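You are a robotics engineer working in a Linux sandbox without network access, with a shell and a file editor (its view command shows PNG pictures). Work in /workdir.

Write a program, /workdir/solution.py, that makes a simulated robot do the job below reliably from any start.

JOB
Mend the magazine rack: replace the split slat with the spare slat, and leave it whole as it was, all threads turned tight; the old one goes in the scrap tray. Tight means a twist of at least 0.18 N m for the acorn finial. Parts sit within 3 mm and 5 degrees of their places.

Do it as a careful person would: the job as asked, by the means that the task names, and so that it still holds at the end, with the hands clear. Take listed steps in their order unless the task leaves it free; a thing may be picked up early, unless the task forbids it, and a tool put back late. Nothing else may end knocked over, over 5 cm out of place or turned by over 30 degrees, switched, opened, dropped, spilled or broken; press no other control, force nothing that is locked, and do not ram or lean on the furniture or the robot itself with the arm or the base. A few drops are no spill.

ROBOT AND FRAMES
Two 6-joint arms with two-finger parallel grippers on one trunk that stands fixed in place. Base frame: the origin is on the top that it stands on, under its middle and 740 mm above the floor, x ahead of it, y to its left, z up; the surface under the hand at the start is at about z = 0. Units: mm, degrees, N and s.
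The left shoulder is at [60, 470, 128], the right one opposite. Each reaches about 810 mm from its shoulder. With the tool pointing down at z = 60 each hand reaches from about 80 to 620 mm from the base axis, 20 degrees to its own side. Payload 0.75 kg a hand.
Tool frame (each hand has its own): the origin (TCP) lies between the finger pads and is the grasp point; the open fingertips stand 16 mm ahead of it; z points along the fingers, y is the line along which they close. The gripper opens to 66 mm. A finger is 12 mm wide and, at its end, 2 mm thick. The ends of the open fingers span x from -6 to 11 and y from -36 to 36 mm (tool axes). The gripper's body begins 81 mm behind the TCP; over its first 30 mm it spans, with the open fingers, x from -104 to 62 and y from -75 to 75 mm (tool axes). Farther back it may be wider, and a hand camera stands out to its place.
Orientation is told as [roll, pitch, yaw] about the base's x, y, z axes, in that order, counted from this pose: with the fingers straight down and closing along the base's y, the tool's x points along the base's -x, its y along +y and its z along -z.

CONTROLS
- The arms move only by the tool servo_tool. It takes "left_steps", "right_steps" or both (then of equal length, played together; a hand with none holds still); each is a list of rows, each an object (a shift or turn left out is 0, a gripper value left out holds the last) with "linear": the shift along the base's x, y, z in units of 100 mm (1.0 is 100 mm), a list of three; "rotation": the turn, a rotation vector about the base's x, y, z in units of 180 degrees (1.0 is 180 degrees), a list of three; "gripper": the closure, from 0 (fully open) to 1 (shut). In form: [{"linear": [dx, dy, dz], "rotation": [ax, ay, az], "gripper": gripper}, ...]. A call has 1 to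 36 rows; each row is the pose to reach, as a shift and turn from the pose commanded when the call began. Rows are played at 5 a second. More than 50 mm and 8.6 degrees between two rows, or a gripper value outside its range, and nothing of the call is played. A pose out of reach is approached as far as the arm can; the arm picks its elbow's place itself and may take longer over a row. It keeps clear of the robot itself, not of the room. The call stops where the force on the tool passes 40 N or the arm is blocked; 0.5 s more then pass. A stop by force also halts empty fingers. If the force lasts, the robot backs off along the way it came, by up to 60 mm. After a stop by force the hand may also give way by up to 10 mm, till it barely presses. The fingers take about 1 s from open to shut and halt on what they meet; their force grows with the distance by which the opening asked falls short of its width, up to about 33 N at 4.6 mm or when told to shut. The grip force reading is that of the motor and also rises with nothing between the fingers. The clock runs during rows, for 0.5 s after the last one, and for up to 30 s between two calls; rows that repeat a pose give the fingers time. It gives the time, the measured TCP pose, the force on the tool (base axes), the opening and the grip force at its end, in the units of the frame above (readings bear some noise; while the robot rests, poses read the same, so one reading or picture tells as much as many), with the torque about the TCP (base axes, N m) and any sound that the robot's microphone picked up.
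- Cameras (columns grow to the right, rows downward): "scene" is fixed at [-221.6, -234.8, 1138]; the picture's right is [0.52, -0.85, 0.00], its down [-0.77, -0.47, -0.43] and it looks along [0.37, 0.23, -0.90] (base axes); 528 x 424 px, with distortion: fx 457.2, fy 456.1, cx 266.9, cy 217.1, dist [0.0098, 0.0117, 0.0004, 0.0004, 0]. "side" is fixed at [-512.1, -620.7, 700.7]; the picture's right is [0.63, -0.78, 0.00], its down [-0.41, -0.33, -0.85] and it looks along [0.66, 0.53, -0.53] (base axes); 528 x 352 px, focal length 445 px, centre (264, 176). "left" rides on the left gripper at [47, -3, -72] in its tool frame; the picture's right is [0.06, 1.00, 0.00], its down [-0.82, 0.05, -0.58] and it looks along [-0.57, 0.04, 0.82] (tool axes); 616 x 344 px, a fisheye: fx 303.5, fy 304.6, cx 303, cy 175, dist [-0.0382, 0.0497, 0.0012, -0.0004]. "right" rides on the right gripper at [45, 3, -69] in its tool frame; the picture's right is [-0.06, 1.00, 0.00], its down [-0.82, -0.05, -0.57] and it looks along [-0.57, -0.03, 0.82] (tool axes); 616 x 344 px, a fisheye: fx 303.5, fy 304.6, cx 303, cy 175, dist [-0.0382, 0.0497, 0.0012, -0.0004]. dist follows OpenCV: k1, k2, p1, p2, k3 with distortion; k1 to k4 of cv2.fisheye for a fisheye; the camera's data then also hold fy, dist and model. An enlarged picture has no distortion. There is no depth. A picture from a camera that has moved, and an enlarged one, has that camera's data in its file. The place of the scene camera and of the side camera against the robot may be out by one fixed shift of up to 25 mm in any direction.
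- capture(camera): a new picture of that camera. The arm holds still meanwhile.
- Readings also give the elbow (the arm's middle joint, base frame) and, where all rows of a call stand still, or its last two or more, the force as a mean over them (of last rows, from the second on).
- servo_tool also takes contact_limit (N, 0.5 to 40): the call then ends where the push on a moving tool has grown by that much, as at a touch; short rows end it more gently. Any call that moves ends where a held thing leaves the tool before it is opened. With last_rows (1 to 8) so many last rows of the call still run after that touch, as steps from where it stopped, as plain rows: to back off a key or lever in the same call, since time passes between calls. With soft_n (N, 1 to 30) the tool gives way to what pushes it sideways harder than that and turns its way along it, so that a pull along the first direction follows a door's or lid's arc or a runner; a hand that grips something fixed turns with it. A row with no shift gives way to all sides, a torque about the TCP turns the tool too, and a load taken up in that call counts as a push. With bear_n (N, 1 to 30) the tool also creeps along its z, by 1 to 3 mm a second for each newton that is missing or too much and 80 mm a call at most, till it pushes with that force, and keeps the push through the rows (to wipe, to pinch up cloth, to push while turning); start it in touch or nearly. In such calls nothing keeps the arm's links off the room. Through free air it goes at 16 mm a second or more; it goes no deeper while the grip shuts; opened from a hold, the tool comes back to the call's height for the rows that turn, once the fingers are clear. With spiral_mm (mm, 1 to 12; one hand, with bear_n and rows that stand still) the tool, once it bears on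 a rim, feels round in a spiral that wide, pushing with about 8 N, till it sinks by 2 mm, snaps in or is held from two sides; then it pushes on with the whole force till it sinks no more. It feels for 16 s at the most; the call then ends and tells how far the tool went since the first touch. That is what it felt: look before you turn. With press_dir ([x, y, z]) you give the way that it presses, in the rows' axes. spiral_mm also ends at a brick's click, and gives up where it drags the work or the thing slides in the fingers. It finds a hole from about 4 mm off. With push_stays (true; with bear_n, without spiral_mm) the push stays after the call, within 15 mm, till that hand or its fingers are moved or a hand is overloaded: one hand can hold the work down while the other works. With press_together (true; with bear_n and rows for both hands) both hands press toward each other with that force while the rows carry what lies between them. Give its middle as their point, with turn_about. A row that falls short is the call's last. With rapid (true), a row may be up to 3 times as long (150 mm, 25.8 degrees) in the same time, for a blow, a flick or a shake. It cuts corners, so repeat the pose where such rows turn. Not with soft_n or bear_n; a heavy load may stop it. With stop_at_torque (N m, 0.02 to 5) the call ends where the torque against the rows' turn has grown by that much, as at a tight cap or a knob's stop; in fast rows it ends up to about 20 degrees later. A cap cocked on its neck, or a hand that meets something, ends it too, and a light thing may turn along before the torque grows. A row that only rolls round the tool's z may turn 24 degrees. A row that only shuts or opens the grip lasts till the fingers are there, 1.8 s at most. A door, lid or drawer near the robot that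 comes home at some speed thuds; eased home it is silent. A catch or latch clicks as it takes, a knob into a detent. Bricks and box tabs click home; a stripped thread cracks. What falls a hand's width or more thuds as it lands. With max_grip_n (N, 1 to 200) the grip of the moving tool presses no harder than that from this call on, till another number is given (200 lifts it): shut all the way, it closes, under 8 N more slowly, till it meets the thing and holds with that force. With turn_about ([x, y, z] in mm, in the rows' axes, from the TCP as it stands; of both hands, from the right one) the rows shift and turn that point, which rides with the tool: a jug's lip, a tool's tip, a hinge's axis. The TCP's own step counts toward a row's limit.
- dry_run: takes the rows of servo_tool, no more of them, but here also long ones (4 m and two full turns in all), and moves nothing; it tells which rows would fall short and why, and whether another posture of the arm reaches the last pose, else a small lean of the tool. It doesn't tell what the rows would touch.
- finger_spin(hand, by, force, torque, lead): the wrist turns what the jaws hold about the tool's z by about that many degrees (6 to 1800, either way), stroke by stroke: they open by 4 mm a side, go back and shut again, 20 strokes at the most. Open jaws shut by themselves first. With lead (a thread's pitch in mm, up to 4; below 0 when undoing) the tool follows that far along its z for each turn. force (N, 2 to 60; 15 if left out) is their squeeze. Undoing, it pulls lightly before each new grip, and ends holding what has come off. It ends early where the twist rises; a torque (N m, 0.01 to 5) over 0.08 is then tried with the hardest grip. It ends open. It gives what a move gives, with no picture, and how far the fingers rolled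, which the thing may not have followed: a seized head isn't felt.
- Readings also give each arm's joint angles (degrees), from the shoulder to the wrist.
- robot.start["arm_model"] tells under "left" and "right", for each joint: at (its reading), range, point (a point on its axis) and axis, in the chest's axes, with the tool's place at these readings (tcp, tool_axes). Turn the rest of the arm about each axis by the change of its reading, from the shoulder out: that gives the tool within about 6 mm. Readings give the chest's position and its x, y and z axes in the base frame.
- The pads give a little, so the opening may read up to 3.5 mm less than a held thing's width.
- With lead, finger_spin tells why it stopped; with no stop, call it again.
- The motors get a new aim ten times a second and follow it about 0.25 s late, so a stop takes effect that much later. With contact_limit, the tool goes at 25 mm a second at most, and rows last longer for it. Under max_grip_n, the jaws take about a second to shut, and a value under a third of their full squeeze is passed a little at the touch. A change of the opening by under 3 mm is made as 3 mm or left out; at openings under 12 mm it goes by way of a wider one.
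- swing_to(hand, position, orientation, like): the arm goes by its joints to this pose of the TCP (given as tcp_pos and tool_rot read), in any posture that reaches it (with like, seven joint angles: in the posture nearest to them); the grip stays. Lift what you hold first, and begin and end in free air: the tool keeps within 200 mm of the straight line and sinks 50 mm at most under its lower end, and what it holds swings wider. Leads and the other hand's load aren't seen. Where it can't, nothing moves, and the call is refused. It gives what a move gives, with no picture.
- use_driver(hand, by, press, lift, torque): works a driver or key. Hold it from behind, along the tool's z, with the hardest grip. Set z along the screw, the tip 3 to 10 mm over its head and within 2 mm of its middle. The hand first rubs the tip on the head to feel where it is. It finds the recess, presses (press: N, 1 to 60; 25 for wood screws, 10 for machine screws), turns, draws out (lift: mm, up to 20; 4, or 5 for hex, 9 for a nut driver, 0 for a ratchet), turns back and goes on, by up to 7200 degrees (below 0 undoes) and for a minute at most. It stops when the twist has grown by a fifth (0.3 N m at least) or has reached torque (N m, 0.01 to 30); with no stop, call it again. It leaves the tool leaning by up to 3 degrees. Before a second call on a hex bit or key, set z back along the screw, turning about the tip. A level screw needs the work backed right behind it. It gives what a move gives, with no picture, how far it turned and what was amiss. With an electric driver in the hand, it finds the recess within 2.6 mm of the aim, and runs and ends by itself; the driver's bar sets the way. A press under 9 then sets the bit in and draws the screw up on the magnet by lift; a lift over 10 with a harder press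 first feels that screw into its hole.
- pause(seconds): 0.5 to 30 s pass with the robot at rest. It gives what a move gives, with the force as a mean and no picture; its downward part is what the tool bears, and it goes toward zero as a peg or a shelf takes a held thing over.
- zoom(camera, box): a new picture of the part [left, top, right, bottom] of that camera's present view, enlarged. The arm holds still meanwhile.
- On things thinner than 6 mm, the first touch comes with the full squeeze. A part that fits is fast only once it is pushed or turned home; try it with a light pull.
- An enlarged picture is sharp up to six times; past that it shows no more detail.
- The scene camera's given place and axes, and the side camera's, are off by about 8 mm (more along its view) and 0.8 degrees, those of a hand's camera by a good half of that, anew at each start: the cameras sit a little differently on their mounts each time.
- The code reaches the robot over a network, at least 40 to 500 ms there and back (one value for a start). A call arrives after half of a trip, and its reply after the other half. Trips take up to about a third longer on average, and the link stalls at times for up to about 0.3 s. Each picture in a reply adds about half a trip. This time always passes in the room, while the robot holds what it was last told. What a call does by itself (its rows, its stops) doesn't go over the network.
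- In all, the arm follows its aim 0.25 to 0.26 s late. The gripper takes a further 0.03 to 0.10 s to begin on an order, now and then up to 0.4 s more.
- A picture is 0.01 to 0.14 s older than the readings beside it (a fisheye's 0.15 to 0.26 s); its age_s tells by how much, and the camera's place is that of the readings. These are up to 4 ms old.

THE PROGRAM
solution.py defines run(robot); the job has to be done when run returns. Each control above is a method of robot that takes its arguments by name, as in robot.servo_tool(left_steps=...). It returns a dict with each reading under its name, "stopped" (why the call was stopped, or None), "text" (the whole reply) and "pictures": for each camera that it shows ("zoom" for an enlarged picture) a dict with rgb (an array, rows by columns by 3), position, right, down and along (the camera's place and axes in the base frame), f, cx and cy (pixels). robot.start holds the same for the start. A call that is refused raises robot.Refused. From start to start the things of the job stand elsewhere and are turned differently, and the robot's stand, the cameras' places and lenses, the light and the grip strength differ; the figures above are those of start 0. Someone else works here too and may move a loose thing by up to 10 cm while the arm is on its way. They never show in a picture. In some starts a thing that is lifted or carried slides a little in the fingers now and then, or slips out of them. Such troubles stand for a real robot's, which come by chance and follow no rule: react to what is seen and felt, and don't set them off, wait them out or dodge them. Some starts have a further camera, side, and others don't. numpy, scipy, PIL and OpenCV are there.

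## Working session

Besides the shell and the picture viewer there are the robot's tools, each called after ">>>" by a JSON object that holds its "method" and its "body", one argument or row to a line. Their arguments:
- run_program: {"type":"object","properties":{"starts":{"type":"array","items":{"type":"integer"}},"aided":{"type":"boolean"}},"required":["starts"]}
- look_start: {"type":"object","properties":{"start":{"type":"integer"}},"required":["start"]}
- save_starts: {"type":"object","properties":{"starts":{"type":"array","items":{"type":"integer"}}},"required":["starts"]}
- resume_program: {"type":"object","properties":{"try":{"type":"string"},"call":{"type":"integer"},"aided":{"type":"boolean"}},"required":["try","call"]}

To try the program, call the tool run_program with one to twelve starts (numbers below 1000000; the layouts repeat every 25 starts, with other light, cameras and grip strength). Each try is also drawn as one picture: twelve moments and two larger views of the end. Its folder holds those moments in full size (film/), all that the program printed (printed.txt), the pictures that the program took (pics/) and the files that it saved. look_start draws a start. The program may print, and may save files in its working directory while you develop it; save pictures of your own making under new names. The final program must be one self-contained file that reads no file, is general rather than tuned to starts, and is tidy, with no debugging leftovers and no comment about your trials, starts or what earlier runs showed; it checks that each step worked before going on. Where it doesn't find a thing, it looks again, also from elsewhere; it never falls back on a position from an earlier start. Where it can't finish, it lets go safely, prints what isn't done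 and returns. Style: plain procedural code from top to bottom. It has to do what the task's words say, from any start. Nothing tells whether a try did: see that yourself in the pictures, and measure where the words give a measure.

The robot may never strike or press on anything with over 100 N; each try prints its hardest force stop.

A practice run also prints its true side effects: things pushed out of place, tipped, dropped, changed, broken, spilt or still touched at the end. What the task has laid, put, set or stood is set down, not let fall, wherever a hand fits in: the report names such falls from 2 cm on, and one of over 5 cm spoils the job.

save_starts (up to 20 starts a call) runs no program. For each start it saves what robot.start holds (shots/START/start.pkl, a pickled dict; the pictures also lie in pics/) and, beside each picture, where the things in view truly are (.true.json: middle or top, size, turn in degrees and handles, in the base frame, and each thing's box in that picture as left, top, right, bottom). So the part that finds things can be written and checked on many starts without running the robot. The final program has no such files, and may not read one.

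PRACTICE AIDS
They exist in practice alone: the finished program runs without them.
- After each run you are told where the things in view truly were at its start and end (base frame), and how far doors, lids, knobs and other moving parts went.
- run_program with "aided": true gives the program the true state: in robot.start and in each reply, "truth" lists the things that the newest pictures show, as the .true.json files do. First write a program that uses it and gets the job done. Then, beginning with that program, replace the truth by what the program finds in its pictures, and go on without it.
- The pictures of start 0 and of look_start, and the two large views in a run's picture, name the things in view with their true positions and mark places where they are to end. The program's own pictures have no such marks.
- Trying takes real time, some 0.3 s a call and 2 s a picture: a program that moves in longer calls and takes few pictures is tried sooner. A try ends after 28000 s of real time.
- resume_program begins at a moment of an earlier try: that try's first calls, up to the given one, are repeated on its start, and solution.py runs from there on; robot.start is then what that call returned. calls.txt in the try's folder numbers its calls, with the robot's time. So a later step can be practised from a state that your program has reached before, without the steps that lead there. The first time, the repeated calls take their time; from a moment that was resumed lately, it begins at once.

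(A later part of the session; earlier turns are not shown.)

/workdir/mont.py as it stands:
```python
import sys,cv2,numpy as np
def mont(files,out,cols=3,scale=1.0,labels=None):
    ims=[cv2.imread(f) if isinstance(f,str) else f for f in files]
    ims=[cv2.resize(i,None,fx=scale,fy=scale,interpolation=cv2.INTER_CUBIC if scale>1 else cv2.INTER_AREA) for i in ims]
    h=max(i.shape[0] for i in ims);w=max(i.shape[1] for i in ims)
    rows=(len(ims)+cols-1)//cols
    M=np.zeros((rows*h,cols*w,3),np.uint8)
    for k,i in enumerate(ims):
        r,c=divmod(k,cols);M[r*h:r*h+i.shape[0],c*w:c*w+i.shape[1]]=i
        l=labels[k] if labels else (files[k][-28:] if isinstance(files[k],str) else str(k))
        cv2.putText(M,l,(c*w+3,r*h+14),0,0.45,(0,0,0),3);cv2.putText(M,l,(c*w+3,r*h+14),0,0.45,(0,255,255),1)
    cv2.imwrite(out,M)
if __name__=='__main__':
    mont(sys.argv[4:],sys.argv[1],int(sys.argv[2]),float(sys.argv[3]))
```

>>> {"method": "run_program", "body": {
  "starts": [0]
}}

```text
start 0: the program ran to its end; ended at 3 s after 10 calls; force stops 0; side effects: none; picture: runs/003_start0/film.png
truly, at the start (base frame, mm): ash slat middle [78.0, -50.0, 56.0], turned -90.0 degrees; ash slat middle [78.0, -50.0, 81.0], turned -90.0 degrees; spare slat middle [106.0, -298.0, 12.0], turned -3.0 degrees; ash slat middle [78.0, -50.0, 131.0], turned -90.0 degrees; ash slat middle [78.0, -50.0, 156.0], turned -90.0 degrees; ash slat middle [78.0, -50.0, 181.0], turned -90.0 degrees; top rail middle [78.0, -50.0, 204.0], turned -90.0 degrees; acorn finial middle [78.0, 86.0, 231.0], turned -90.0 degrees; acorn finial middle [78.0, -186.0, 231.0], turned -90.0 degrees; split slat middle [78.0, -50.0, 106.0], turned -90.0 degrees; scrap top [130.0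, 260.0, 4.0], turned -90.0 degrees; leaflet middle [432.0, -390.0, 133.0], turned -105.0 degrees; magazine rack middle [141.0, -50.0, 125.0], turned -90.0 degrees; carpenter pencil middle [539.0, 457.0, 4.0], turned -84.0 degrees; scrap tray middle [130.0, 260.0, 18.0], turned -90.0 degrees
truly, at the end (base frame, mm): ash slat middle [78.0, -50.0, 56.0], turned -90.0 degrees; ash slat middle [78.0, -50.0, 81.0], turned -90.0 degrees; spare slat middle [106.0, -298.0, 12.0], turned -3.0 degrees; ash slat middle [78.0, -50.0, 131.0], turned -90.0 degrees; ash slat middle [78.0, -50.0, 156.0], turned -90.0 degrees; ash slat middle [78.0, -50.0, 181.0], turned -90.0 degrees; top rail middle [78.0, -50.0, 204.0], turned -90.0 degrees; acorn finial middle [78.0, 86.0, 231.0], turned -90.0 degrees; acorn finial middle [78.0, -186.0, 231.0], turned -90.0 degrees; split slat middle [78.0, -50.0, 106.0], turned -90.0 degrees; scrap top [130.0, 260.0, 4.0], turned -90.0 degrees; leaflet middle [432.0, -390.0, 133.0], turned -105.0 degrees; magazine rack middle [141.0, -50.0, 125.0], turned -90.0 degrees; carpenter pencil middle [539.0, 457.0, 4.0], turned -84.0 degrees; scrap tray middle [130.0, 260.0, 18.0], turned -90.0 degrees
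2.6, 'cy': 136.7, 'age_s': 0.086, 'rgb': (352, 528, 3)}
{'position': array([-512.1, -620.7,  700.7]), 'right': array([ 0.626 , -0.7798,  0.    ]), 'down': array([-0.412 , -0.3307, -0.8491]), 'along': array([ 0.6621,  0.5315, -0.5283]), 'f': 1958.1, 'cx': 149.6, 'cy': 158.4, 'age_s': 0.089, 'rgb': (352, 528, 3)}
{'position': array([-512.1, -620.7,  700.7]), 'right': array([ 0.626 , -0.7798,  0.    ]), 'down': array([-0.412 , -0.3307, -0.8491]), 'along': array([ 0.6621,  0.5315, -0.5283]), 'f': 1958.1, 'cx': 501.6, 'cy': 246.4, 'age_s': 0.101, 'rgb': (352, 528, 3)}
{'position': array([-512.1, -620.7,  700.7]), 'right': array([ 0.626 , -0.7798,  0.    ]), 'down': array([-0.412 , -0.3307, -0.8491]), 'along': array([ 0.6621,  0.5315, -0.5283]), 'f': 1740.5, 'cx': 240.5, 'cy': -54.8, 'age_s': 0.114, 'rgb': (352, 528, 3)}
{'position': array([-512.1, -620.7,  700.7]), 'right': array([ 0.626 , -0.7798,  0.    ]), 'down': array([-0.412 , -0.3307, -0.8491]), 'along': array([ 0.6621,  0.5315, -0.5283]), 'f': 1740.5, 'cx': 5.9, 'cy': -230.8, 'age_s': 0.12, 'rgb': (352, 528, 3)}
{'position': array([-221.6, -234.8, 1138. ]), 'right': array([ 0.519 , -0.8548,  0.    ]), 'down': array([-0.7701, -0.4676, -0.4338]), 'along': array([ 0.3708,  0.2252, -0.901 ]), 'f': 1212.3, 'cx': 216.0, 'cy': 151.7, 'age_s': 0.073, 'rgb': (425, 528, 3)}
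{'position': array([ 226.8, -315.1,  435.5]), 'right': array([ 0.0634,  0.998 , -0.0087]), 'down': array([ 0.8209, -0.0471,  0.5692]), 'along': array([ 0.5676, -0.0433, -0.8222]), 'f': 428.7, 'cx': 460.1, 'cy': 285.0, 'age_s': 0.186, 'rgb': (616, 616, 3)}
{'position': array([ 226.8, -315.1,  435.5]), 'right': array([ 0.0634,  0.998 , -0.0088]), 'down': array([ 0.8209, -0.0471,  0.5691]), 'along': array([ 0.5676, -0.0433, -0.8222]), 'f': 820.2, 'cx': 317.9, 'cy': 78.0, 'age_s': 0.185, 'rgb': (616, 616, 3)}
{'position': array([ 226.8, -315.1,  435.6]), 'right': array([ 0.0634,  0.998 , -0.0088]), 'down': array([ 0.8209, -0.0471,  0.5691]), 'along': array([ 0.5676, -0.0433, -0.8222]), 'f': 856.4, 'cx': 317.8, 'cy': 417.6, 'age_s': 0.184, 'rgb': (616, 616, 3)}
{'position': array([ 226.8, -315.1,  435.6]), 'right': array([ 0.0634,  0.998 , -0.0089]), 'down': array([ 0.821 , -0.047 ,  0.5691]), 'along': array([ 0.5675, -0.0434, -0.8222]), 'f': 657.5, 'cx': 687.8, 'cy': 471.1, 'age_s': 0.193, 'rgb': (616, 616, 3)}
2.17 times; it has an f, cx and cy of its own
dict_keys(['stopped', 'text', '2.17 times; it has an f, cx and cy of its own', 'pictures'])
```

```bash
cd /workdir; ls -R runs/003_start0 | head -70; cat runs/003_start0/calls.txt; head -3 runs/003_start0/printed.txt; python3 mont.py v/a.png 3 1 $(ls runs/003_start0/pics/*zoom*.png | head -6); python3 mont.py v/b.png 2 1.2 $(ls runs/003_start0/pics/*zoom*.png | tail -4)
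```

```text
runs/003_start0:
calls.txt
film
film.png
pics
printed.txt
solution.py

runs/003_start0/film:
00_0s.png
01_0s.png
02_0s.png
03_0s.png
04_0s.png
05_0s.png
06_3s.png
07_3s.png
08_3s.png
09_3s.png
10_3s.png
11_3s.png

runs/003_start0/pics:
000_left.json
000_left.png
000_right.json
000_right.png
000_scene.json
000_scene.png
000_side.json
000_side.png
001_zoom.json
001_zoom.png
002_zoom.json
002_zoom.png
003_zoom.json
003_zoom.png
004_zoom.json
004_zoom.png
005_zoom.json
005_zoom.png
006_zoom.json
006_zoom.png
007_zoom.json
007_zoom.png
008_zoom.json
008_zoom.png
009_zoom.json
009_zoom.png
010_zoom.json
010_zoom.png
1 0.1 s zoom
2 0.4 s zoom
3 0.7 s zoom
4 1.0 s zoom
5 1.3 s zoom
6 1.6 s zoom
7 1.9 s zoom
8 2.2 s zoom
9 2.5 s zoom
10 2.8 s zoom
/workdir/runs/003_start0
{'position': array([-512.1, -620.7,  700.7]), 'right': array([ 0.626 , -0.7798,  0.    ]), 'down': array([-0.412 , -0.3307, -0.8491]), 'along': array([ 0.6621,  0.5315, -0.5283]), 'f': 921.4, 'cx': 282.6, 'cy': 136.7, 'age_s': 0.086, 'rgb': (352, 528, 3)}
{'position': array([-512.1, -620.7,  700.7]), 'right': array([ 0.626 , -0.7798,  0.    ]), 'down': array([-0.412 , -0.3307, -0.8491]), 'along': array([ 0.6621,  0.5315, -0.5283]), 'f': 1958.1, 'cx': 149.6, 'cy': 158.4, 'age_s': 0.089, 'rgb': (352, 528, 3)}
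```

View /workdir/v/a.png

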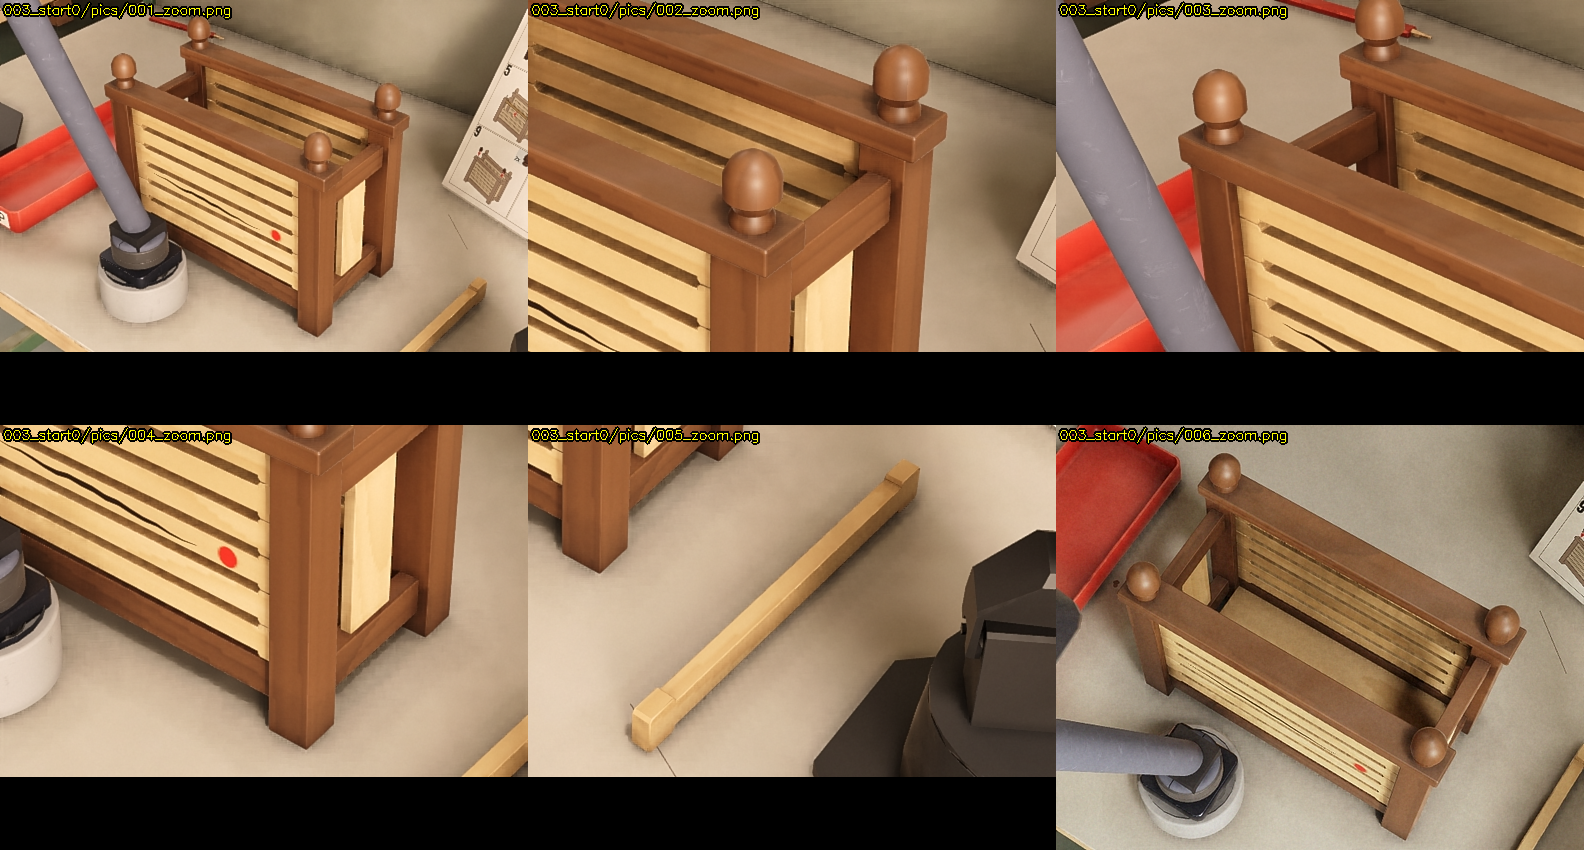

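View /workdir/v/b.png

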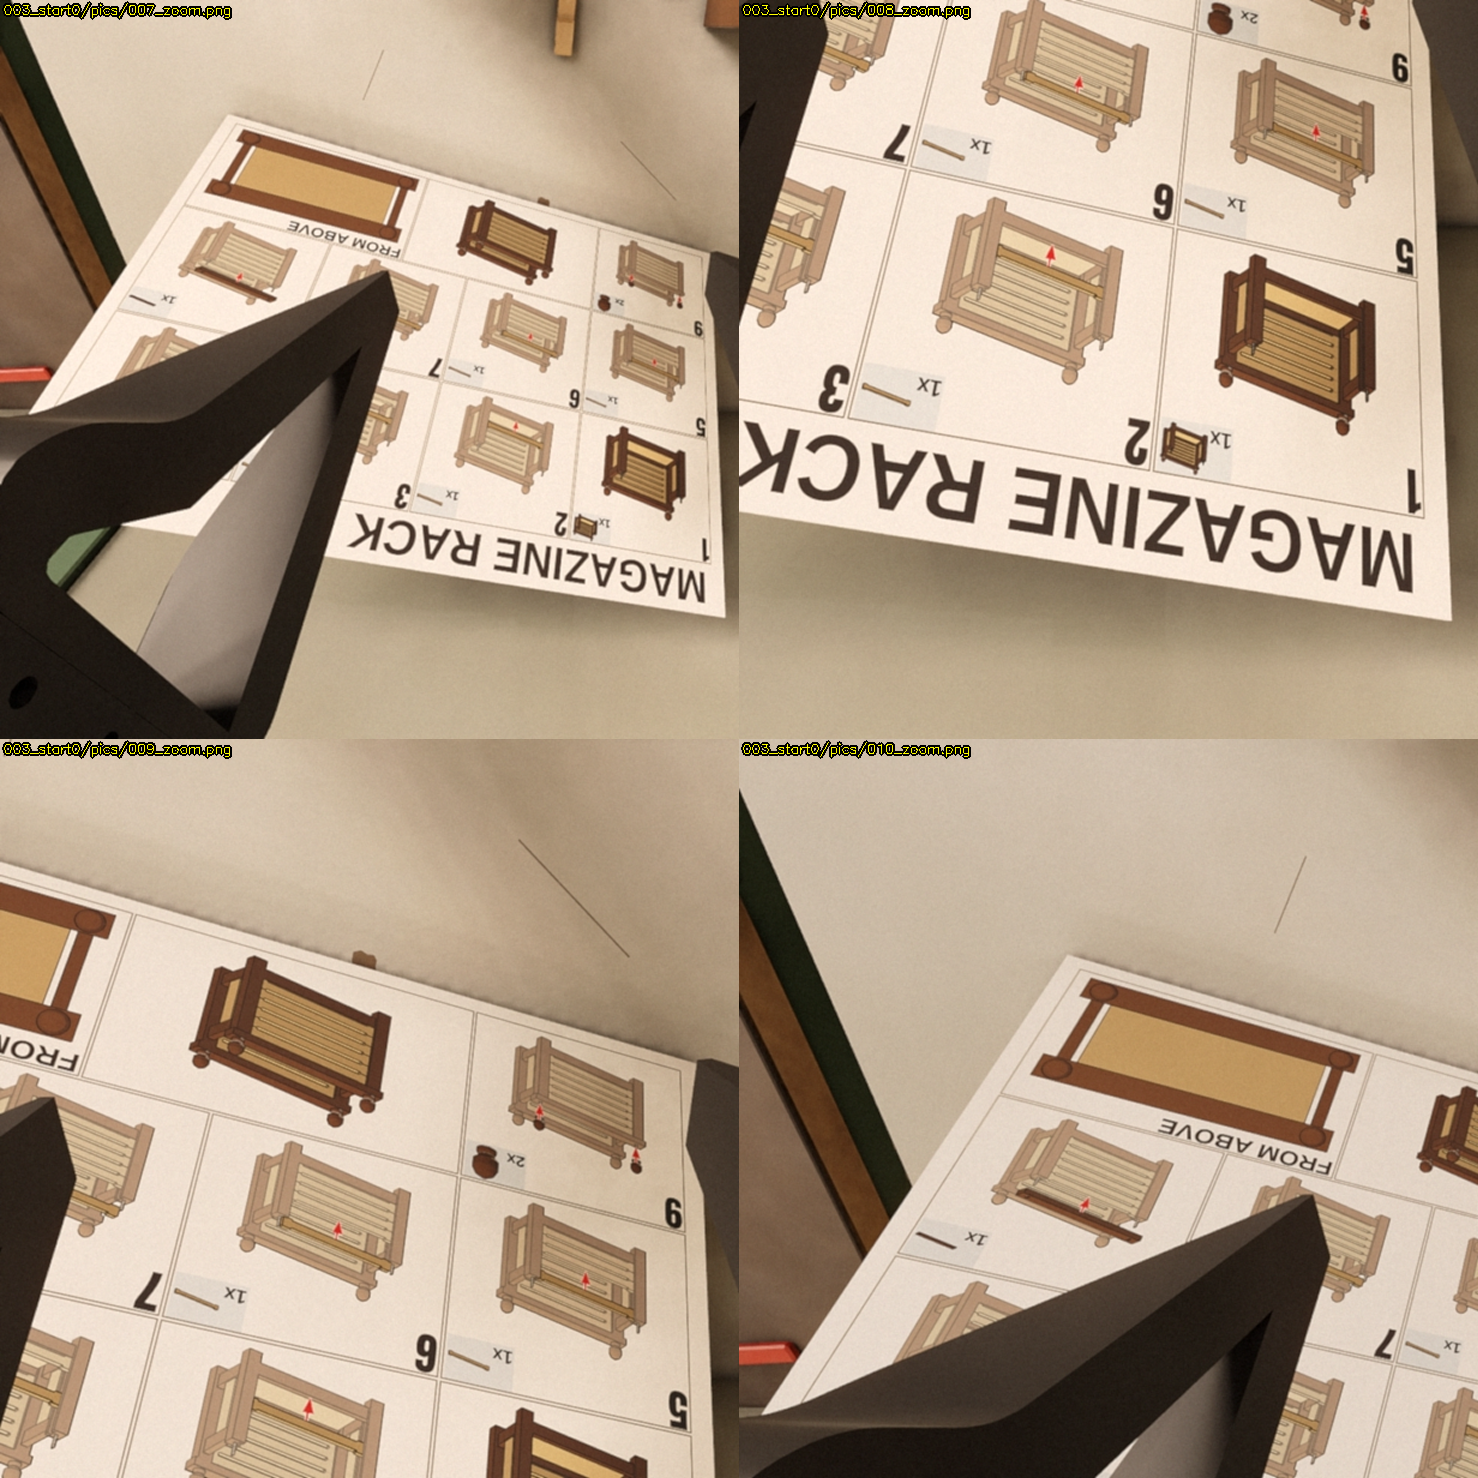

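```bash
cd /workdir; cat > lib0.py <<'E'
import numpy as np, time, pickle
from scipy.spatial.transform import Rotation as Rot
R0=np.diag([-1.,1.,-1.])
def rpy2R(rpy): return Rot.from_euler('xyz',rpy,degrees=True).as_matrix()@R0
def R2rpy(R): return Rot.from_matrix(R@R0.T).as_euler('xyz',degrees=True)
def rv(R): return Rot.from_matrix(R).as_rotvec(degrees=True)
def Rv(v): return Rot.from_rotvec(v,degrees=True).as_matrix()
np.set_printoptions(precision=2,suppress=True,linewidth=200)
class Bot:
    def __init__(s,robot):
        s.r=robot; s.last=robot.start; s.cmd={}; s.log=[]
        for h in('left','right'): s.sync(h)
    def pose(s,h): return np.array(s.last[h+'_tcp_pos'],float),rpy2R(s.last[h+'_tool_rot'])
    def sync(s,h): s.cmd[h]=s.pose(h)
    def rows(s,h,p,R,step=30,ang=6,grip=None,hold=0):
        p0,Rc=s.cmd[h]; d=np.array(p,float)-p0; w=rv(R@Rc.T)
        n=int(max(1,np.ceil(np.linalg.norm(d)/step),np.ceil(np.linalg.norm(w)/ang)))
        rows=[{'linear':list(d*k/n/100),'rotation':list(w*k/n/180)} for k in list(range(1,n+1))+[n]*hold]
        if grip is not None:
            for r in rows: r['gripper']=grip
        return rows
    def move(s,h,p=None,R=None,step=30,ang=6,grip=None,hold=0,quiet=False,**kw):
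        p=s.cmd[h][0] if p is None else np.array(p,float); R=s.cmd[h][1] if R is None else R
        t=time.time()
        r=s.r.servo_tool(**{h+'_steps':s.rows(h,p,R,step,ang,grip,hold)},**kw)
        s.cmd[h]=(p,R); s.last=r
        if not quiet: s.show(h,time.time()-t)
        return r
    def show(s,h,dt=0):
        r=s.last;p,R=s.pose(h)
        print(h[0],'t',r['clock'],'cmd',s.cmd[h][0],'err',p-s.cmd[h][0],rv(R@s.cmd[h][1].T),'F',r[h+'_contact_force'],'T',r[h+'_wrist_torque'],'o',r[h+'_opening'],r[h+'_grip_force'],'st',r['stopped'],'rt %.1f'%dt,list(r['pictures']))
E
cat > solution.py <<'E'
import sys; sys.path.insert(0,'/workdir')
from lib0 import *
def run(robot):
    b=Bot(robot)
    r=b.move('right',[200,-250,380],rpy2R([0,0,60]))
    print(r['text']); print(r.keys())
    b.move('right',[78,-186,340],rpy2R([0,0,90]))
    print(b.last['right_joint angles'])
    t=time.time(); r=robot.capture(camera='right'); print(time.time()-t, r['text'], r.keys())
    for p in ([78,-186,235],[78,-50,204],[78,-50,106],[78,-50,300],[78,86,235],[130,200,60]):
        r=robot.dry_run(right_steps=b.rows('right',p,rpy2R([0,0,90])))
        print(p,r['text'])
    b.move('right',[78,-186,300],hold=3)
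    for d in ([1,0,0],[1,0,0],[1,0,0],[1,0,0],[-1,0,0],[-1,0,0],[-1,0,0],[-1,0,0],[-1,0,0],[-1,0,0],[0,1,0],[0,1,0],[0,1,0],[0,1,0],[0,-1,0],[0,-1,0],[0,-1,0],[0,-1,0],[0,-1,0],[0,0,1],[0,0,1],[0,0,1],[0,0,1],[0,0,-1],[0,0,-1],[0,0,-1],[0,0,-1],[0,0,-1]):
        b.move('right',b.cmd['right'][0]+np.array(d)*1.5,hold=1)
    r=robot.pause(seconds=3); b.last=r; b.show('right'); print(r['text'])
    robot.capture(camera='right')
    b.move('left',[150,300,380],rpy2R([0,0,-60]))
    b.move('left',[78,200,330],rpy2R([0,0,-90]))
    robot.capture(camera='left')
    for p in ([78,86,235],[78,-50,204],[78,-50,106],[78,-50,300],[78,-186,235],[130,260,20]):
        r=robot.dry_run(left_steps=b.rows('left',p,rpy2R([0,0,-90])))
        print(p,r['text'])
    b.move('right',grip=0.82,hold=4)
    robot.capture(camera='right')
    b.move('right',grip=1,hold=4)
    robot.capture(camera='right')
    robot.capture(camera='side')
    r=robot.capture(camera='scene')
    print(r.get('truth'))
E
```

```text
(no output)
```

>>> {"method": "run_program", "body": {
  "starts": [0],
  "aided": true
}}

```text
start 0: the program ran to its end; ended at 53 s after 55 calls; force stops 0; side effects: none; picture: runs/004_start0/film.png
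truly, at the start (base frame, mm): ash slat middle [78.0, -50.0, 56.0], turned -90.0 degrees; ash slat middle [78.0, -50.0, 81.0], turned -90.0 degrees; spare slat middle [106.0, -298.0, 12.0], turned -3.0 degrees; ash slat middle [78.0, -50.0, 131.0], turned -90.0 degrees; ash slat middle [78.0, -50.0, 156.0], turned -90.0 degrees; ash slat middle [78.0, -50.0, 181.0], turned -90.0 degrees; top rail middle [78.0, -50.0, 204.0], turned -90.0 degrees; acorn finial middle [78.0, 86.0, 231.0], turned -90.0 degrees; acorn finial middle [78.0, -186.0, 231.0], turned -90.0 degrees; split slat middle [78.0, -50.0, 106.0], turned -90.0 degrees; scrap top [130.0, 260.0, 4.0], turned -90.0 degrees; leaflet middle [432.0, -390.0, 133.0], turned -105.0 degrees; magazine rack middle [141.0, -50.0, 125.0], turned -90.0 degrees; carpenter pencil middle [539.0, 457.0, 4.0], turned -84.0 degrees; scrap tray middle [130.0, 260.0, 18.0], turned -90.0 degrees
truly, at the end (base frame, mm): ash slat middle [78.0, -50.0, 56.0], turned -90.0 degrees; ash slat middle [78.0, -50.0, 81.0], turned -90.0 degrees; spare slat middle [106.0, -298.0, 12.0], turned -3.0 degrees; ash slat middle [78.0, -50.0, 131.0], turned -90.0 degrees; ash slat middle [78.0, -50.0, 156.0], turned -90.0 degrees; ash slat middle [78.0, -50.0, 181.0], turned -90.0 degrees; top rail middle [78.0, -50.0, 204.0], turned -90.0 degrees; acorn finial middle [78.0, 86.0, 231.0], turned -90.0 degrees; acorn finial middle [78.0, -186.0, 231.0], turned -90.0 degrees; split slat middle [78.0, -50.0, 106.0], turned -90.0 degrees; scrap top [130.0, 260.0, 4.0], turned -90.0 degrees; magazine rack middle [141.0, -50.0, 125.0], turned -90.0 degrees; scrap tray middle [130.0, 260.0, 18.0], turned -90.0 degrees; leaflet middle [432.0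, -390.0, 133.0], turned -105.0 degrees
-26.0, 15.0, 0.0] degrees about the base axes)
[78, -186, 235] left hand would fall short: row 1, 2, 3, 4, 5, 6, 7, 8, 9, 10, 11, 12, 13, 14 (row 1: the arm would meet the robot's body; short by 28.0 mm and 0.0 degrees; no clear posture reaches the last pose from here)
[130, 260, 20] every row is in reach
r t 50.1 cmd [  75.  -187.5  298.5] err [ 45.9 -23.6  12.2] [ -0.54   0.65 -10.7 ] F [1.0, 1.6, -1.1] T [0.25, -0.03, 0.03] o 11.5 0.0 st None rt 0.8 []
r t 52.3 cmd [  75.  -187.5  298.5] err [ 45.9 -23.3  12.4] [ -0.35   0.54 -10.7 ] F [1.4, 6.8, 5.7] T [-0.26, 0.03, 0.04] o 0.0 25.9 st None rt 0.8 []
[{'name': 'ash slat', 'centre': [78.0, -50.0, 56.0], 'size': [260.0, 12.0, 25.0], 'yaw': -90.0, 'tilt': 0, 'foot_top_z': [44.0, 69.0]}, {'name': 'ash slat', 'centre': [78.0, -50.0, 81.0], 'size': [260.0, 12.0, 25.0], 'yaw': -90.0, 'tilt': 0, 'foot_top_z': [69.0, 94.0]}, {'name': 'spare slat', 'centre': [106.0, -298.0, 12.0], 'size': [260.0, 12.0, 25.0], 'yaw': -3.0, 'tilt': 0, 'foot_top_z': [0.0, 25.0]}, {'name': 'ash slat', 'centre': [78.0, -50.0, 131.0], 'size': [260.0, 12.0, 25.0], 'yaw': -90.0, 'tilt': 0, 'foot_top_z': [119.0, 143.0]}, {'name': 'ash slat', 'centre': [78.0, -50.0, 156.0], 'size': [260.0, 12.0, 25.0], 'yaw': -90.0, 'tilt': 0, 'foot_top_z': [143.0, 168.0]}, {'name': 'ash slat', 'centre': [78.0, -50.0, 181.0], 'size': [260.0, 12.0, 25.0], 'yaw': -90.0, 'tilt': 0, 'foot_top_z': [168.0, 193.0]}, {'name': 'top rail', 'centre': [78.0, -50.0, 204.0], 'size': [312.0, 32.0, 16.0], 'yaw': -90.0, 'tilt': 0, 'foot_top_z': [196.0, 212.0]}, {'name': 'acorn finial', 'centre': [78.0, 86.0, 231.0], 'size': [28.0, 28.0, 38.0], 'yaw': -90.0, 'tilt': 0, 'foot_top_z': [212.0, 250.0]}, {'name': 'acorn finial', 'centre': [78.0, -186.0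, 231.0], 'size': [28.0, 28.0, 38.0], 'yaw': -90.0, 'tilt': 0, 'foot_top_z': [212.0, 250.0]}, {'name': 'split slat', 'centre': [78.0, -50.0, 106.0], 'size': [260.0, 12.0, 25.0], 'yaw': -90.0, 'tilt': 0, 'foot_top_z': [94.0, 119.0]}, {'name': 'scrap', 'top': [130.0, 260.0, 4.0], 'size': [114.0, 304.0], 'yaw': -90.0}, {'name': 'magazine rack', 'centre': [141.0, -50.0, 125.0], 'size': [312.0, 154.0, 250.0], 'yaw': -90.0, 'tilt': 0, 'foot_top_z': [0.0, 250.0]}, {'name': 'scrap tray', 'centre': [130.0, 260.0, 18.0], 'size': [120.0, 310.0, 35.0], 'yaw': -90.0, 'tilt': 0, 'foot_top_z': [0.0, 35.0]}, {'name': 'leaflet', 'centre': [432.0, -390.0, 133.0], 'size': [420.0, 193.0, 265.0], 'yaw': -105.0, 'tilt': 0, 'foot_top_z': [0.0, 265.0]}]
```

```bash
cd /workdir; cut -c1-330 runs/004_start0/printed.txt | head -120; ls runs/004_start0/pics | grep png; python3 mont.py v/a.png 3 1 $(ls runs/004_start0/pics/*.png | tail -6)
```

```text
r t 2.8 cmd [ 200. -250.  380.] err [-0.1 -1.7  0. ] [-0.06  0.5  -0.2 ] F [-3.4, -5.2, -8.3] T [0.19, -0.22, -0.05] o 66.1 0.1 st None rt 1.2 []
clock: 2.8
left_tcp_pos: [301.6, 469.7, 364.1]
left_tool_rot: [0.1, 0.7, -0.2]
left_contact_force: [-1.3, -1.1, 0.1]
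left_wrist_torque: [0.06, 0.03, 0.05]
left_opening: 66.1
left_grip_force: 0.1
left_joint angles: [0.2, -16.1, 0.0, 80.2, -0.1, 116.6, -0.1]
left_elbow: [34.1, 470.1, 433.1]
right_tcp_pos: [199.9, -251.7, 380.0]
right_tool_rot: [0.4, 0.3, 59.8]
right_contact_force: [-3.4, -5.2, -8.3]
right_wrist_torque: [0.19, -0.22, -0.05]
right_opening: 66.1
right_grip_force: 0.1
right_joint angles: [57.1, -11.5, 0.0, 72.5, 0.4, 119.4, -2.5]
right_elbow: [58.9, -471.0, 433.9]
right joints allow a turn about the tool's z of: [170.0, -170.0]
chest position: [0.2, -0.1, 128.0]
chest axes: [[1.0, 0.0, 0.0], [0.0, 1.0, 0.0], [0.0, 0.0, 1.0]]
dict_keys(['stopped', 'text', 'clock', 'left_tcp_pos', 'left_tool_rot', 'left_contact_force', 'left_wrist_torque', 'left_opening', 'left_grip_force', 'left_joint angles', 'left_elbow', 'right_tcp_pos', 'right_tool_rot', 'right_contact_force', 'right_wrist_torque', 'right_opening', 'right_grip_force', 'right_joint angles', 'right
r t 4.5 cmd [  78. -186.  340.] err [ 43.4 -20.8  13.2] [ -0.35   0.54 -10.6 ] F [2.5, 8.3, 7.0] T [-0.3, 0.07, 0.02] o 66.1 0.0 st None rt 0.7 []
[76.5, -11.9, 0.0, 78.6, 0.5, 113.8, -2.7]
0.9398314952850342 taken dict_keys(['stopped', 'text', 'taken', 'truth', 'pictures'])
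[78, -186, 235] every row is in reach
[78, -50, 204] right hand would fall short: row 1, 2, 3, 4, 5, 6, 7 (row 1: the arm would meet the robot's body; short by 24.0 mm and 0.0 degrees; no clear posture reaches the last pose from here; it does with the tool turned by [-9.0, 12.0, 0.0] degrees about the base axes)
[78, -50, 106] right hand would fall short: row 1, 2, 3, 4, 5, 6, 7, 8, 9, 10 (row 1: the arm would meet the robot's body; short by 21.0 mm and 0.0 degrees; no clear posture reaches the last pose from here; it does with the tool turned by [-9.0, 12.0, 0.0] degrees about the base axes)
[78, -50, 300] right hand would fall short: row 1, 2, 3, 4, 5 (row 1: the arm would meet the robot's body; short by 26.0 mm and 0.0 degrees; no clear posture reaches the last pose from here; it does with the tool turned by [3.0, 15.0, 0.0] degrees about the base axes)
[78, 86, 235] right hand would fall short: row 1, 2, 3, 4, 5, 6, 7, 8, 9, 10 (row 1: the arm would meet the robot's body; short by 27.0 mm and 0.0 degrees; no clear posture reaches the last pose from here; it does with the tool turned by [25.0, 17.0, 0.0] degrees about the base axes)
[130, 200, 60] right hand would fall short: row 1, 2, 3, 4, 5, 6, 7, 8, 9, 10, 11, 12, 13, 14, 15, 16 (row 1: the arm would meet the robot's body; short by 22.0 mm and 0.0 degrees; no clear posture reaches the last pose from here)
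r t 7.7 cmd [  78. -186.  300.] err [ 43.1 -20.9  13.4] [ -0.24   0.63 -10.8 ] F [1.8, 7.6, 6.0] T [-0.27, 0.04, 0.03] o 66.1 0.1 st None rt 0.7 []
r t 8.8 cmd [  79.5 -186.   300. ] err [ 42.6 -21.4  12.9] [ -0.34   0.64 -10.7 ] F [0.3, 2.3, 0.0] T [0.21, -0.03, 0.02] o 66.1 0.1 st None rt 0.4 []
r t 9.8 cmd [  81. -186.  300.] err [ 42.5 -21.9  13.2] [ -0.34   0.64 -10.7 ] F [0.1, 1.3, 1.1] T [-0.01, 0.06, 0.01] o 66.1 0.0 st None rt 0.4 []
r t 10.9 cmd [  82.5 -186.   300. ] err [ 41.6 -22.1  13.3] [ -0.34   0.64 -10.7 ] F [-1.5, -0.8, 0.2] T [-0.02, 0.04, -0.02] o 66.1 0.0 st None rt 0.4 []
r t 12.0 cmd [  84. -186.  300.] err [ 41.5 -22.5  13.2] [ -0.34   0.64 -10.7 ] F [-1.9, -2.6, -1.8] T [-0.01, 0.03, -0.02] o 66.1 0.1 st None rt 0.7 []
r t 13.1 cmd [  82.5 -186.   300. ] err [ 42.1 -22.1  13.2] [ -0.34   0.64 -10.7 ] F [0.3, 0.1, 0.0] T [0.02, 0.02, 0.04] o 66.1 0.1 st None rt 0.4 []
r t 14.2 cmd [  81. -186.  300.] err [ 42.2 -21.7  13.3] [ -0.34   0.64 -10.6 ] F [1.1, 2.2, 1.1] T [-0.02, 0.06, -0.02] o 66.1 0.0 st None rt 0.5 []
r t 15.3 cmd [  79.5 -186.   300. ] err [ 42.5 -21.2  13.3] [ -0.34   0.64 -10.6 ] F [0.4, 0.9, 2.2] T [0.04, 0.04, 0.01] o 66.1 0.1 st None rt 0.5 []
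r t 16.4 cmd [  78. -186.  300.] err [ 42.6 -21.2  13.3] [ -0.34   0.64 -10.6 ] F [0.7, 0.7, 1.7] T [0.01, 0.02, 0.01] o 66.1 0.0 st None rt 0.4 []
r t 17.5 cmd [  76.5 -186.   300. ] err [ 44.1 -21.2  13.3] [ -0.34   0.64 -10.6 ] F [1.1, 1.4, 0.7] T [0.0, 0.0, 0.01] o 66.1 0.0 st None rt 0.7 []
r t 18.6 cmd [  75. -186.  300.] err [ 45.6 -21.2  13.3] [ -0.34   0.64 -10.6 ] F [1.2, 1.5, 1.6] T [0.0, 0.03, 0.03] o 66.1 0.1 st None rt 0.4 []
r t 19.7 cmd [  75.  -184.5  300. ] err [ 45.5 -22.7  13.3] [ -0.34   0.64 -10.6 ] F [0.9, 1.5, 0.4] T [0.02, 0.04, 0.01] o 66.1 0.0 st None rt 0.4 []
r t 20.8 cmd [  75. -183.  300.] err [ 45.5 -24.2  13.3] [ -0.34   0.64 -10.6 ] F [0.3, 1.3, -0.1] T [0.01, 0.01, -0.02] o 66.1 0.2 st None rt 0.4 []
r t 21.8 cmd [  75.  -181.5  300. ] err [ 45.5 -25.7  13.3] [ -0.34   0.64 -10.7 ] F [-0.1, -2.1, -1.6] T [-0.05, 0.06, 0.03] o 66.1 0.1 st None rt 0.4 []
r t 22.9 cmd [  75. -180.  300.] err [ 45.7 -26.8  12.9] [ -0.44   0.64 -10.7 ] F [-0.3, -6.3, -5.3] T [0.0, 0.02, -0.01] o 66.1 0.0 st None rt 0.6 []
r t 24.1 cmd [  75.  -181.5  300. ] err [ 45.6 -25.2  13. ] [ -0.34   0.64 -10.6 ] F [0.1, 0.7, 0.6] T [-0.1, 0.04, -0.02] o 66.1 0.1 st None rt 0.5 []
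r t 25.2 cmd [  75. -183.  300.] err [ 45.6 -23.7  12.9] [ -0.34   0.64 -10.6 ] F [1.6, 4.0, 3.7] T [-0.04, 0.04, 0.03] o 66.1 0.0 st None rt 0.4 []
r t 26.3 cmd [  75.  -184.5  300. ] err [ 45.5 -22.3  12.9] [ -0.34   0.64 -10.6 ] F [1.2, 6.2, 5.5] T [-0.04, 0.02, 0.0] o 66.1 0.0 st None rt 0.4 []
r t 27.4 cmd [  75. -186.  300.] err [ 45.6 -22.7  12.2] [ -0.54   0.65 -10.6 ] F [0.5, 7.4, 5.7] T [-0.05, -0.01, -0.05] o 66.1 0.0 st None rt 0.5 []
r t 28.5 cmd [  75.  -187.5  300. ] err [ 45.7 -21.7  12.6] [ -0.44   0.64 -10.6 ] F [2.7, 7.2, 4.8] T [0.1, 0.02, -0.01] o 66.1 0.0 st None rt 0.6 []
r t 29.6 cmd [  75.  -187.5  301.5] err [ 45.5 -22.8  11.3] [ -0.54   0.65 -10.6 ] F [0.4, 4.3, 0.6] T [0.27, -0.01, 0.02] o 66.1 0.1 st None rt 0.4 []
r t 30.6 cmd [  75.  -187.5  303. ] err [ 45.3 -23.5   9.9] [ -0.74   0.67 -10.6 ] F [0.2, 1.2, -5.0] T [0.25, -0.03, 0.0] o 66.1 0.0 st None rt 0.4 []
r t 31.7 cmd [  75.  -187.5  304.5] err [ 45.3 -24.3  10.1] [ -0.74   0.67 -10.6 ] F [-1.0, -1.5, -5.5] T [0.2, -0.06, -0.04] o 66.1 0.1 st None rt 0.5 []
r t 32.9 cmd [  75.  -187.5  306. ] err [ 45.3 -24.6   9.9] [ -0.74   0.67 -10.6 ] F [-1.0, -2.0, -5.9] T [0.28, -0.04, -0.02] o 66.1 0.1 st None rt 0.4 []
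r t 34.0 cmd [  75.  -187.5  304.5] err [ 45.4 -24.7  11.6] [ -0.74   0.67 -10.6 ] F [-1.4, 1.1, -1.8] T [0.08, -0.04, -0.02] o 66.1 0.1 st None rt 0.7 []
r t 35.1 cmd [  75.  -187.5  303. ] err [ 45.6 -24.3  13.1] [ -0.54   0.65 -10.6 ] F [0.6, 5.9, 4.6] T [-0.26, 0.06, -0.02] o 66.1 0.1 st None rt 0.4 []
r t 36.2 cmd [  75.  -187.5  301.5] err [ 46.1 -23.5  13. ] [ -0.45   0.54 -10.6 ] F [1.2, 5.8, 6.0] T [-0.22, 0.09, -0.04] o 66.1 0.1 st None rt 0.4 []
r t 37.3 cmd [  75.  -187.5  300. ] err [ 45.8 -23.3  12.1] [ -0.54   0.65 -10.6 ] F [2.0, 5.7, 5.5] T [-0.26, 0.06, 0.0] o 66.1 0.0 st None rt 0.4 []
r t 38.4 cmd [  75.  -187.5  298.5] err [ 46.  -23.   12.5] [ -0.54   0.65 -10.6 ] F [1.8, 6.3, 6.9] T [-0.24, 0.07, 0.01] o 66.1 0.1 st None rt 0.5 []
r t 42.1 cmd [  75.  -187.5  298.5] err [ 45.9 -23.2  12.2] [ -0.54   0.65 -10.6 ] F [1.5, 4.2, 4.8] T [-0.21, 0.06, 0.02] o 66.1 0.1 st None rt 0.0 []
clock: 42.1
left_tcp_pos: [301.6, 469.5, 363.9]
left_tool_rot: [0.0, 0.7, -0.2]
left_contact_force: [0.0, 0.4, 0.9]
left_mean force: [0.0, 0.11, -0.11]
left_wrist_torque: [0.03, 0.01, 0.0]
left_opening: 66.1
left_grip_force: 0.1
left_joint angles: [0.1, -16.1, 0.0, 80.3, 0.0, 116.6, -0.1]
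left_elbow: [34.1, 470.1, 433.1]
right_tcp_pos: [120.9, -210.7, 310.7]
right_tool_rot: [0.6, 0.6, 79.4]
right_contact_force: [1.5, 4.2, 4.8]
right_mean force: [1.5, 5.98, 5.19]
right_wrist_torque: [-0.21, 0.06, 0.02]
right_opening: 66.1
right_grip_force: 0.1
right_joint angles: [76.4, -15.2, 0.0, 90.2, 0.5, 105.6, -2.9]
right_elbow: [54.9, -491.1, 433.0]
chest position: [0.2, -0.1, 128.0]
chest axes: [[1.0, 0.0, 0.0], [0.0, 1.0, 0.0], [0.0, 0.0, 1.0]]
l t 45.1 cmd [150. 300. 380.] err [-1.4  1.6  0.5] [-0.05  0.09  0.2 ] F [-2.4, 3.9, -8.8] T [-0.23, -0.19, -0.04] o 66.1 0.1 st None rt 1.1 []
l t 46.4 cmd [ 78. 200. 330.] err [34.5 51.5 28.4] [-0.4  -0.05 15.2 ] F [0.3, -0.4, 5.5] T [0.3, 0.06, 0.0] o 66.1 0.1 st None rt 0.8 []
[78, 86, 235] left hand would fall short: row 1, 2, 3, 4, 5 (row 1: the arm would meet the robot's body; short by 29.0 mm and 0.0 degrees; no clear posture reaches the last pose from here; it does with the tool turned by [-4.0, 15.0, 0.0] degrees about the base axes)
[78, -50, 204] left hand would fall short: row 1, 2, 3, 4, 5, 6, 7, 8, 9, 10 (row 1: the arm would meet the robot's body; short by 27.0 mm and 0.0 degrees; no clear posture reaches the last pose from here; it does with the tool turned by [-8.0, 29.0, 0.0] degrees about the base axes)
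[78, -50, 106] left hand would fall short: row 1, 2, 3, 4, 5, 6, 7, 8, 9, 10, 11, 12 (row 1: the arm would meet the robot's body; short by 27.0 mm and 0.0 degrees; no clear posture reaches the last pose from here; it does with the tool turned by [-8.0, 29.0, 0.0] degrees about the base axes)
[78, -50, 300] left hand would fall short: row 1, 2, 3, 4, 5, 6, 7, 8, 9 (row 1: the arm would meet the robot's body; short by 27.0 mm and 0.0 degrees; no clear posture reaches the last pose from here; it does with the tool turned by [-26.0, 15.0, 0.0] degrees about the base axes)
[78, -186, 235] left hand would fall short: row 1, 2, 3, 4, 5, 6, 7, 8, 9, 10, 11, 12, 13, 14 (row 1: the arm would meet the robot's body; short by 28.0 mm and 0.0 degrees; no clear posture reaches the last pose from here)
[130, 260, 20] every row is in reach
r t 50.1 cmd [  75.  -187.5  298.5] err [ 45.9 -23.6  12.2] [ -0.54   0.65 -10.7 ] F [1.0, 1.6, -1.1] T [0.25, -0.03, 0.03] o 11.5 0.0 st None rt 0.8 []
r t 52.3 cmd [  75.  -187.5  298.5] err [ 45.9 -23.3  12.4] [ -0.35   0.54 -10.7 ] F [1.4, 6.8, 5.7] T [-0.26, 0.03, 0.04] o 0.0 25.9 st None rt 0.8 []
[{'name': 'ash slat', 'centre': [78.0, -50.0, 56.0], 'size': [260.0, 12.0, 25.0], 'yaw': -90.0, 'tilt': 0, 'foot_top_z': [44.0, 69.0]}, {'name': 'ash slat', 'centre': [78.0, -50.0, 81.0], 'size': [260.0, 12.0, 25.0], 'yaw': -90.0, 'tilt': 0, 'foot_top_z': [69.0, 94.0]}, {'name': 'spare slat', 'centre': [106.0, -298.0, 12.0], 'si
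000_left.png
000_right.png
000_scene.png
000_side.png
003_right.png
047_right.png
051_left.png
060_right.png
062_right.png
063_side.png
064_scene.png
```

View /workdir/v/a.png

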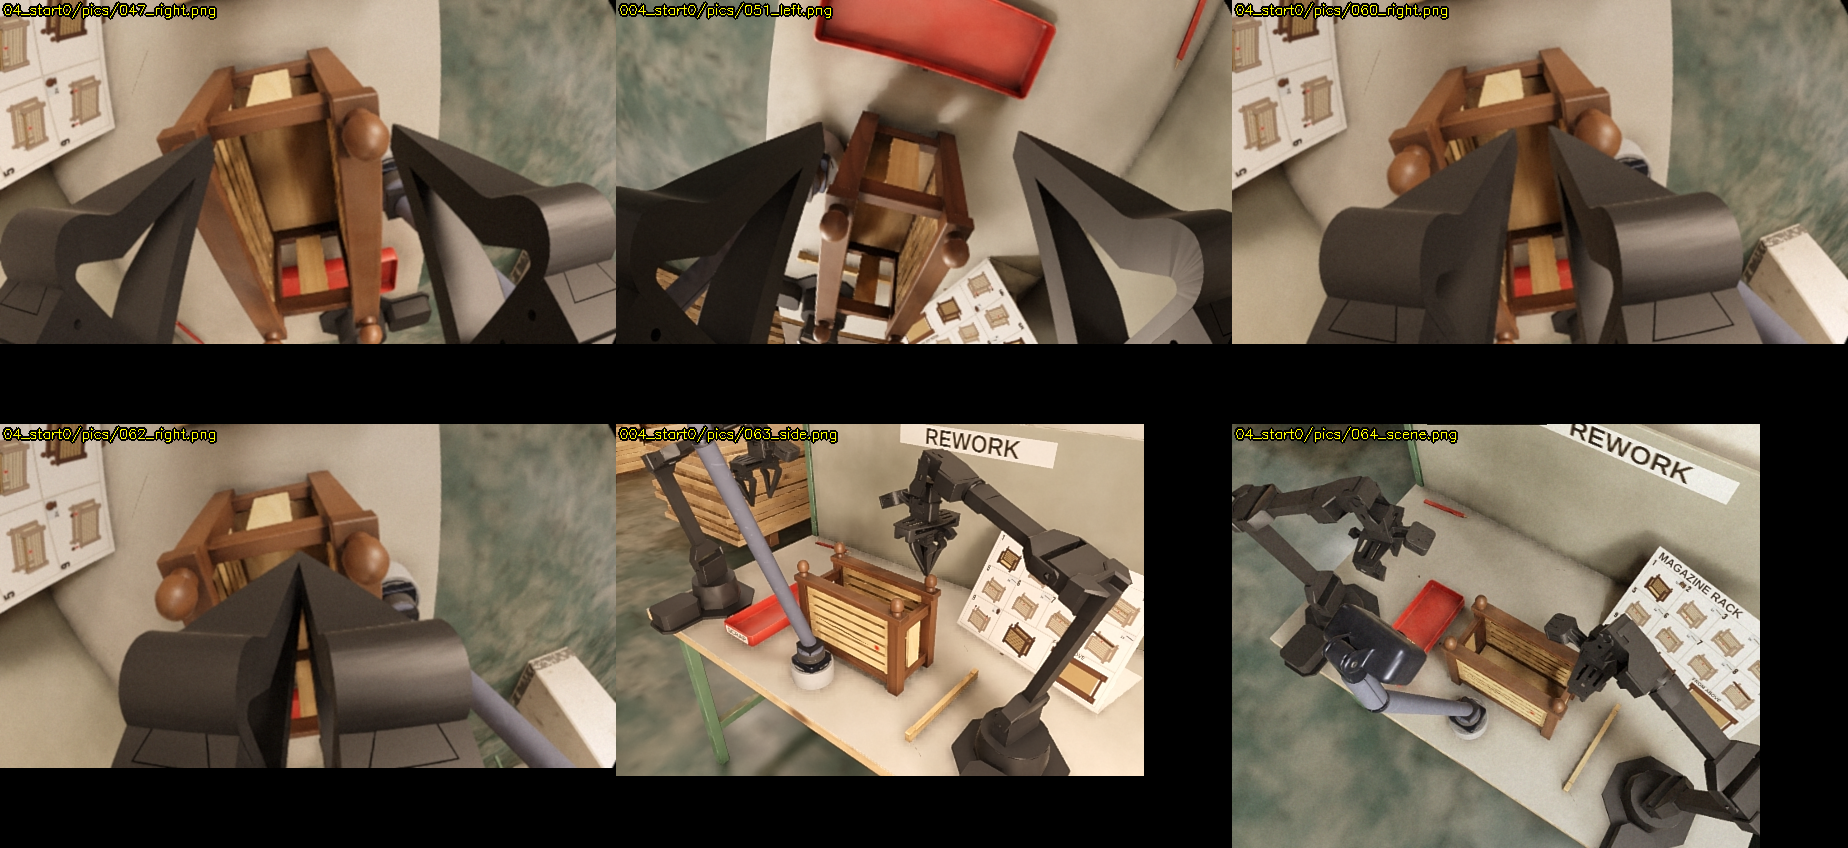

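```bash
cd /workdir; cat > solution.py <<'E'
import sys; sys.path.insert(0,'/workdir')
from lib0 import *
import re
def run(robot):
    b=Bot(robot)
    b.move('right',[230,-250,350],rpy2R([0,0,70]))
    b.move('left',[230,250,350],rpy2R([0,0,-70]))
    first=True
    def minx(h,y,z,R):
        nonlocal first
        p0,Rc=b.cmd[h]
        xs=[200]+list(range(170,20,-5))
        rows=[{'linear':list((np.array([x,y,z])-p0)/100),'rotation':list(rv(R@Rc.T)/180)} for x in xs]
        t=time.time()
        r=robot.dry_run(**{h+'_steps':rows})
        if first: print(r.keys(),r['text'],time.time()-t); first=False
        m=re.search(r'row (\d+): ([^;]*);',r['text'])
        if not m: return 'ok'
        k=int(m.group(1))
        return ('%d'%(xs[k-1]+5) if k>1 else 'X')+('' if 'body' in m.group(2) else '*')
    for h,ys,yaw0 in (('right',[-236,-186,-140,-100,-50,0],90),('left',[150,86,36,0,-50,-100],-90)):
        for name,R in (('nat',rpy2R([0,0,yaw0])),('yaw0',rpy2R([0,0,0])),('lean10',Rv([0,10,0])@rpy2R([0,0,yaw0])),('pitch20',Rv([20*np.sign(yaw0),0,0])@rpy2R([0,0,yaw0])),('pitch40',Rv([40*np.sign(yaw0),0,0])@rpy2R([0,0,yaw0]))):
            print(h,name,ys)
            for z in (110,180,230,270,330):
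                print('   z',z,[minx(h,y,z,R) for y in ys])
E
```

```text
(no output)
```

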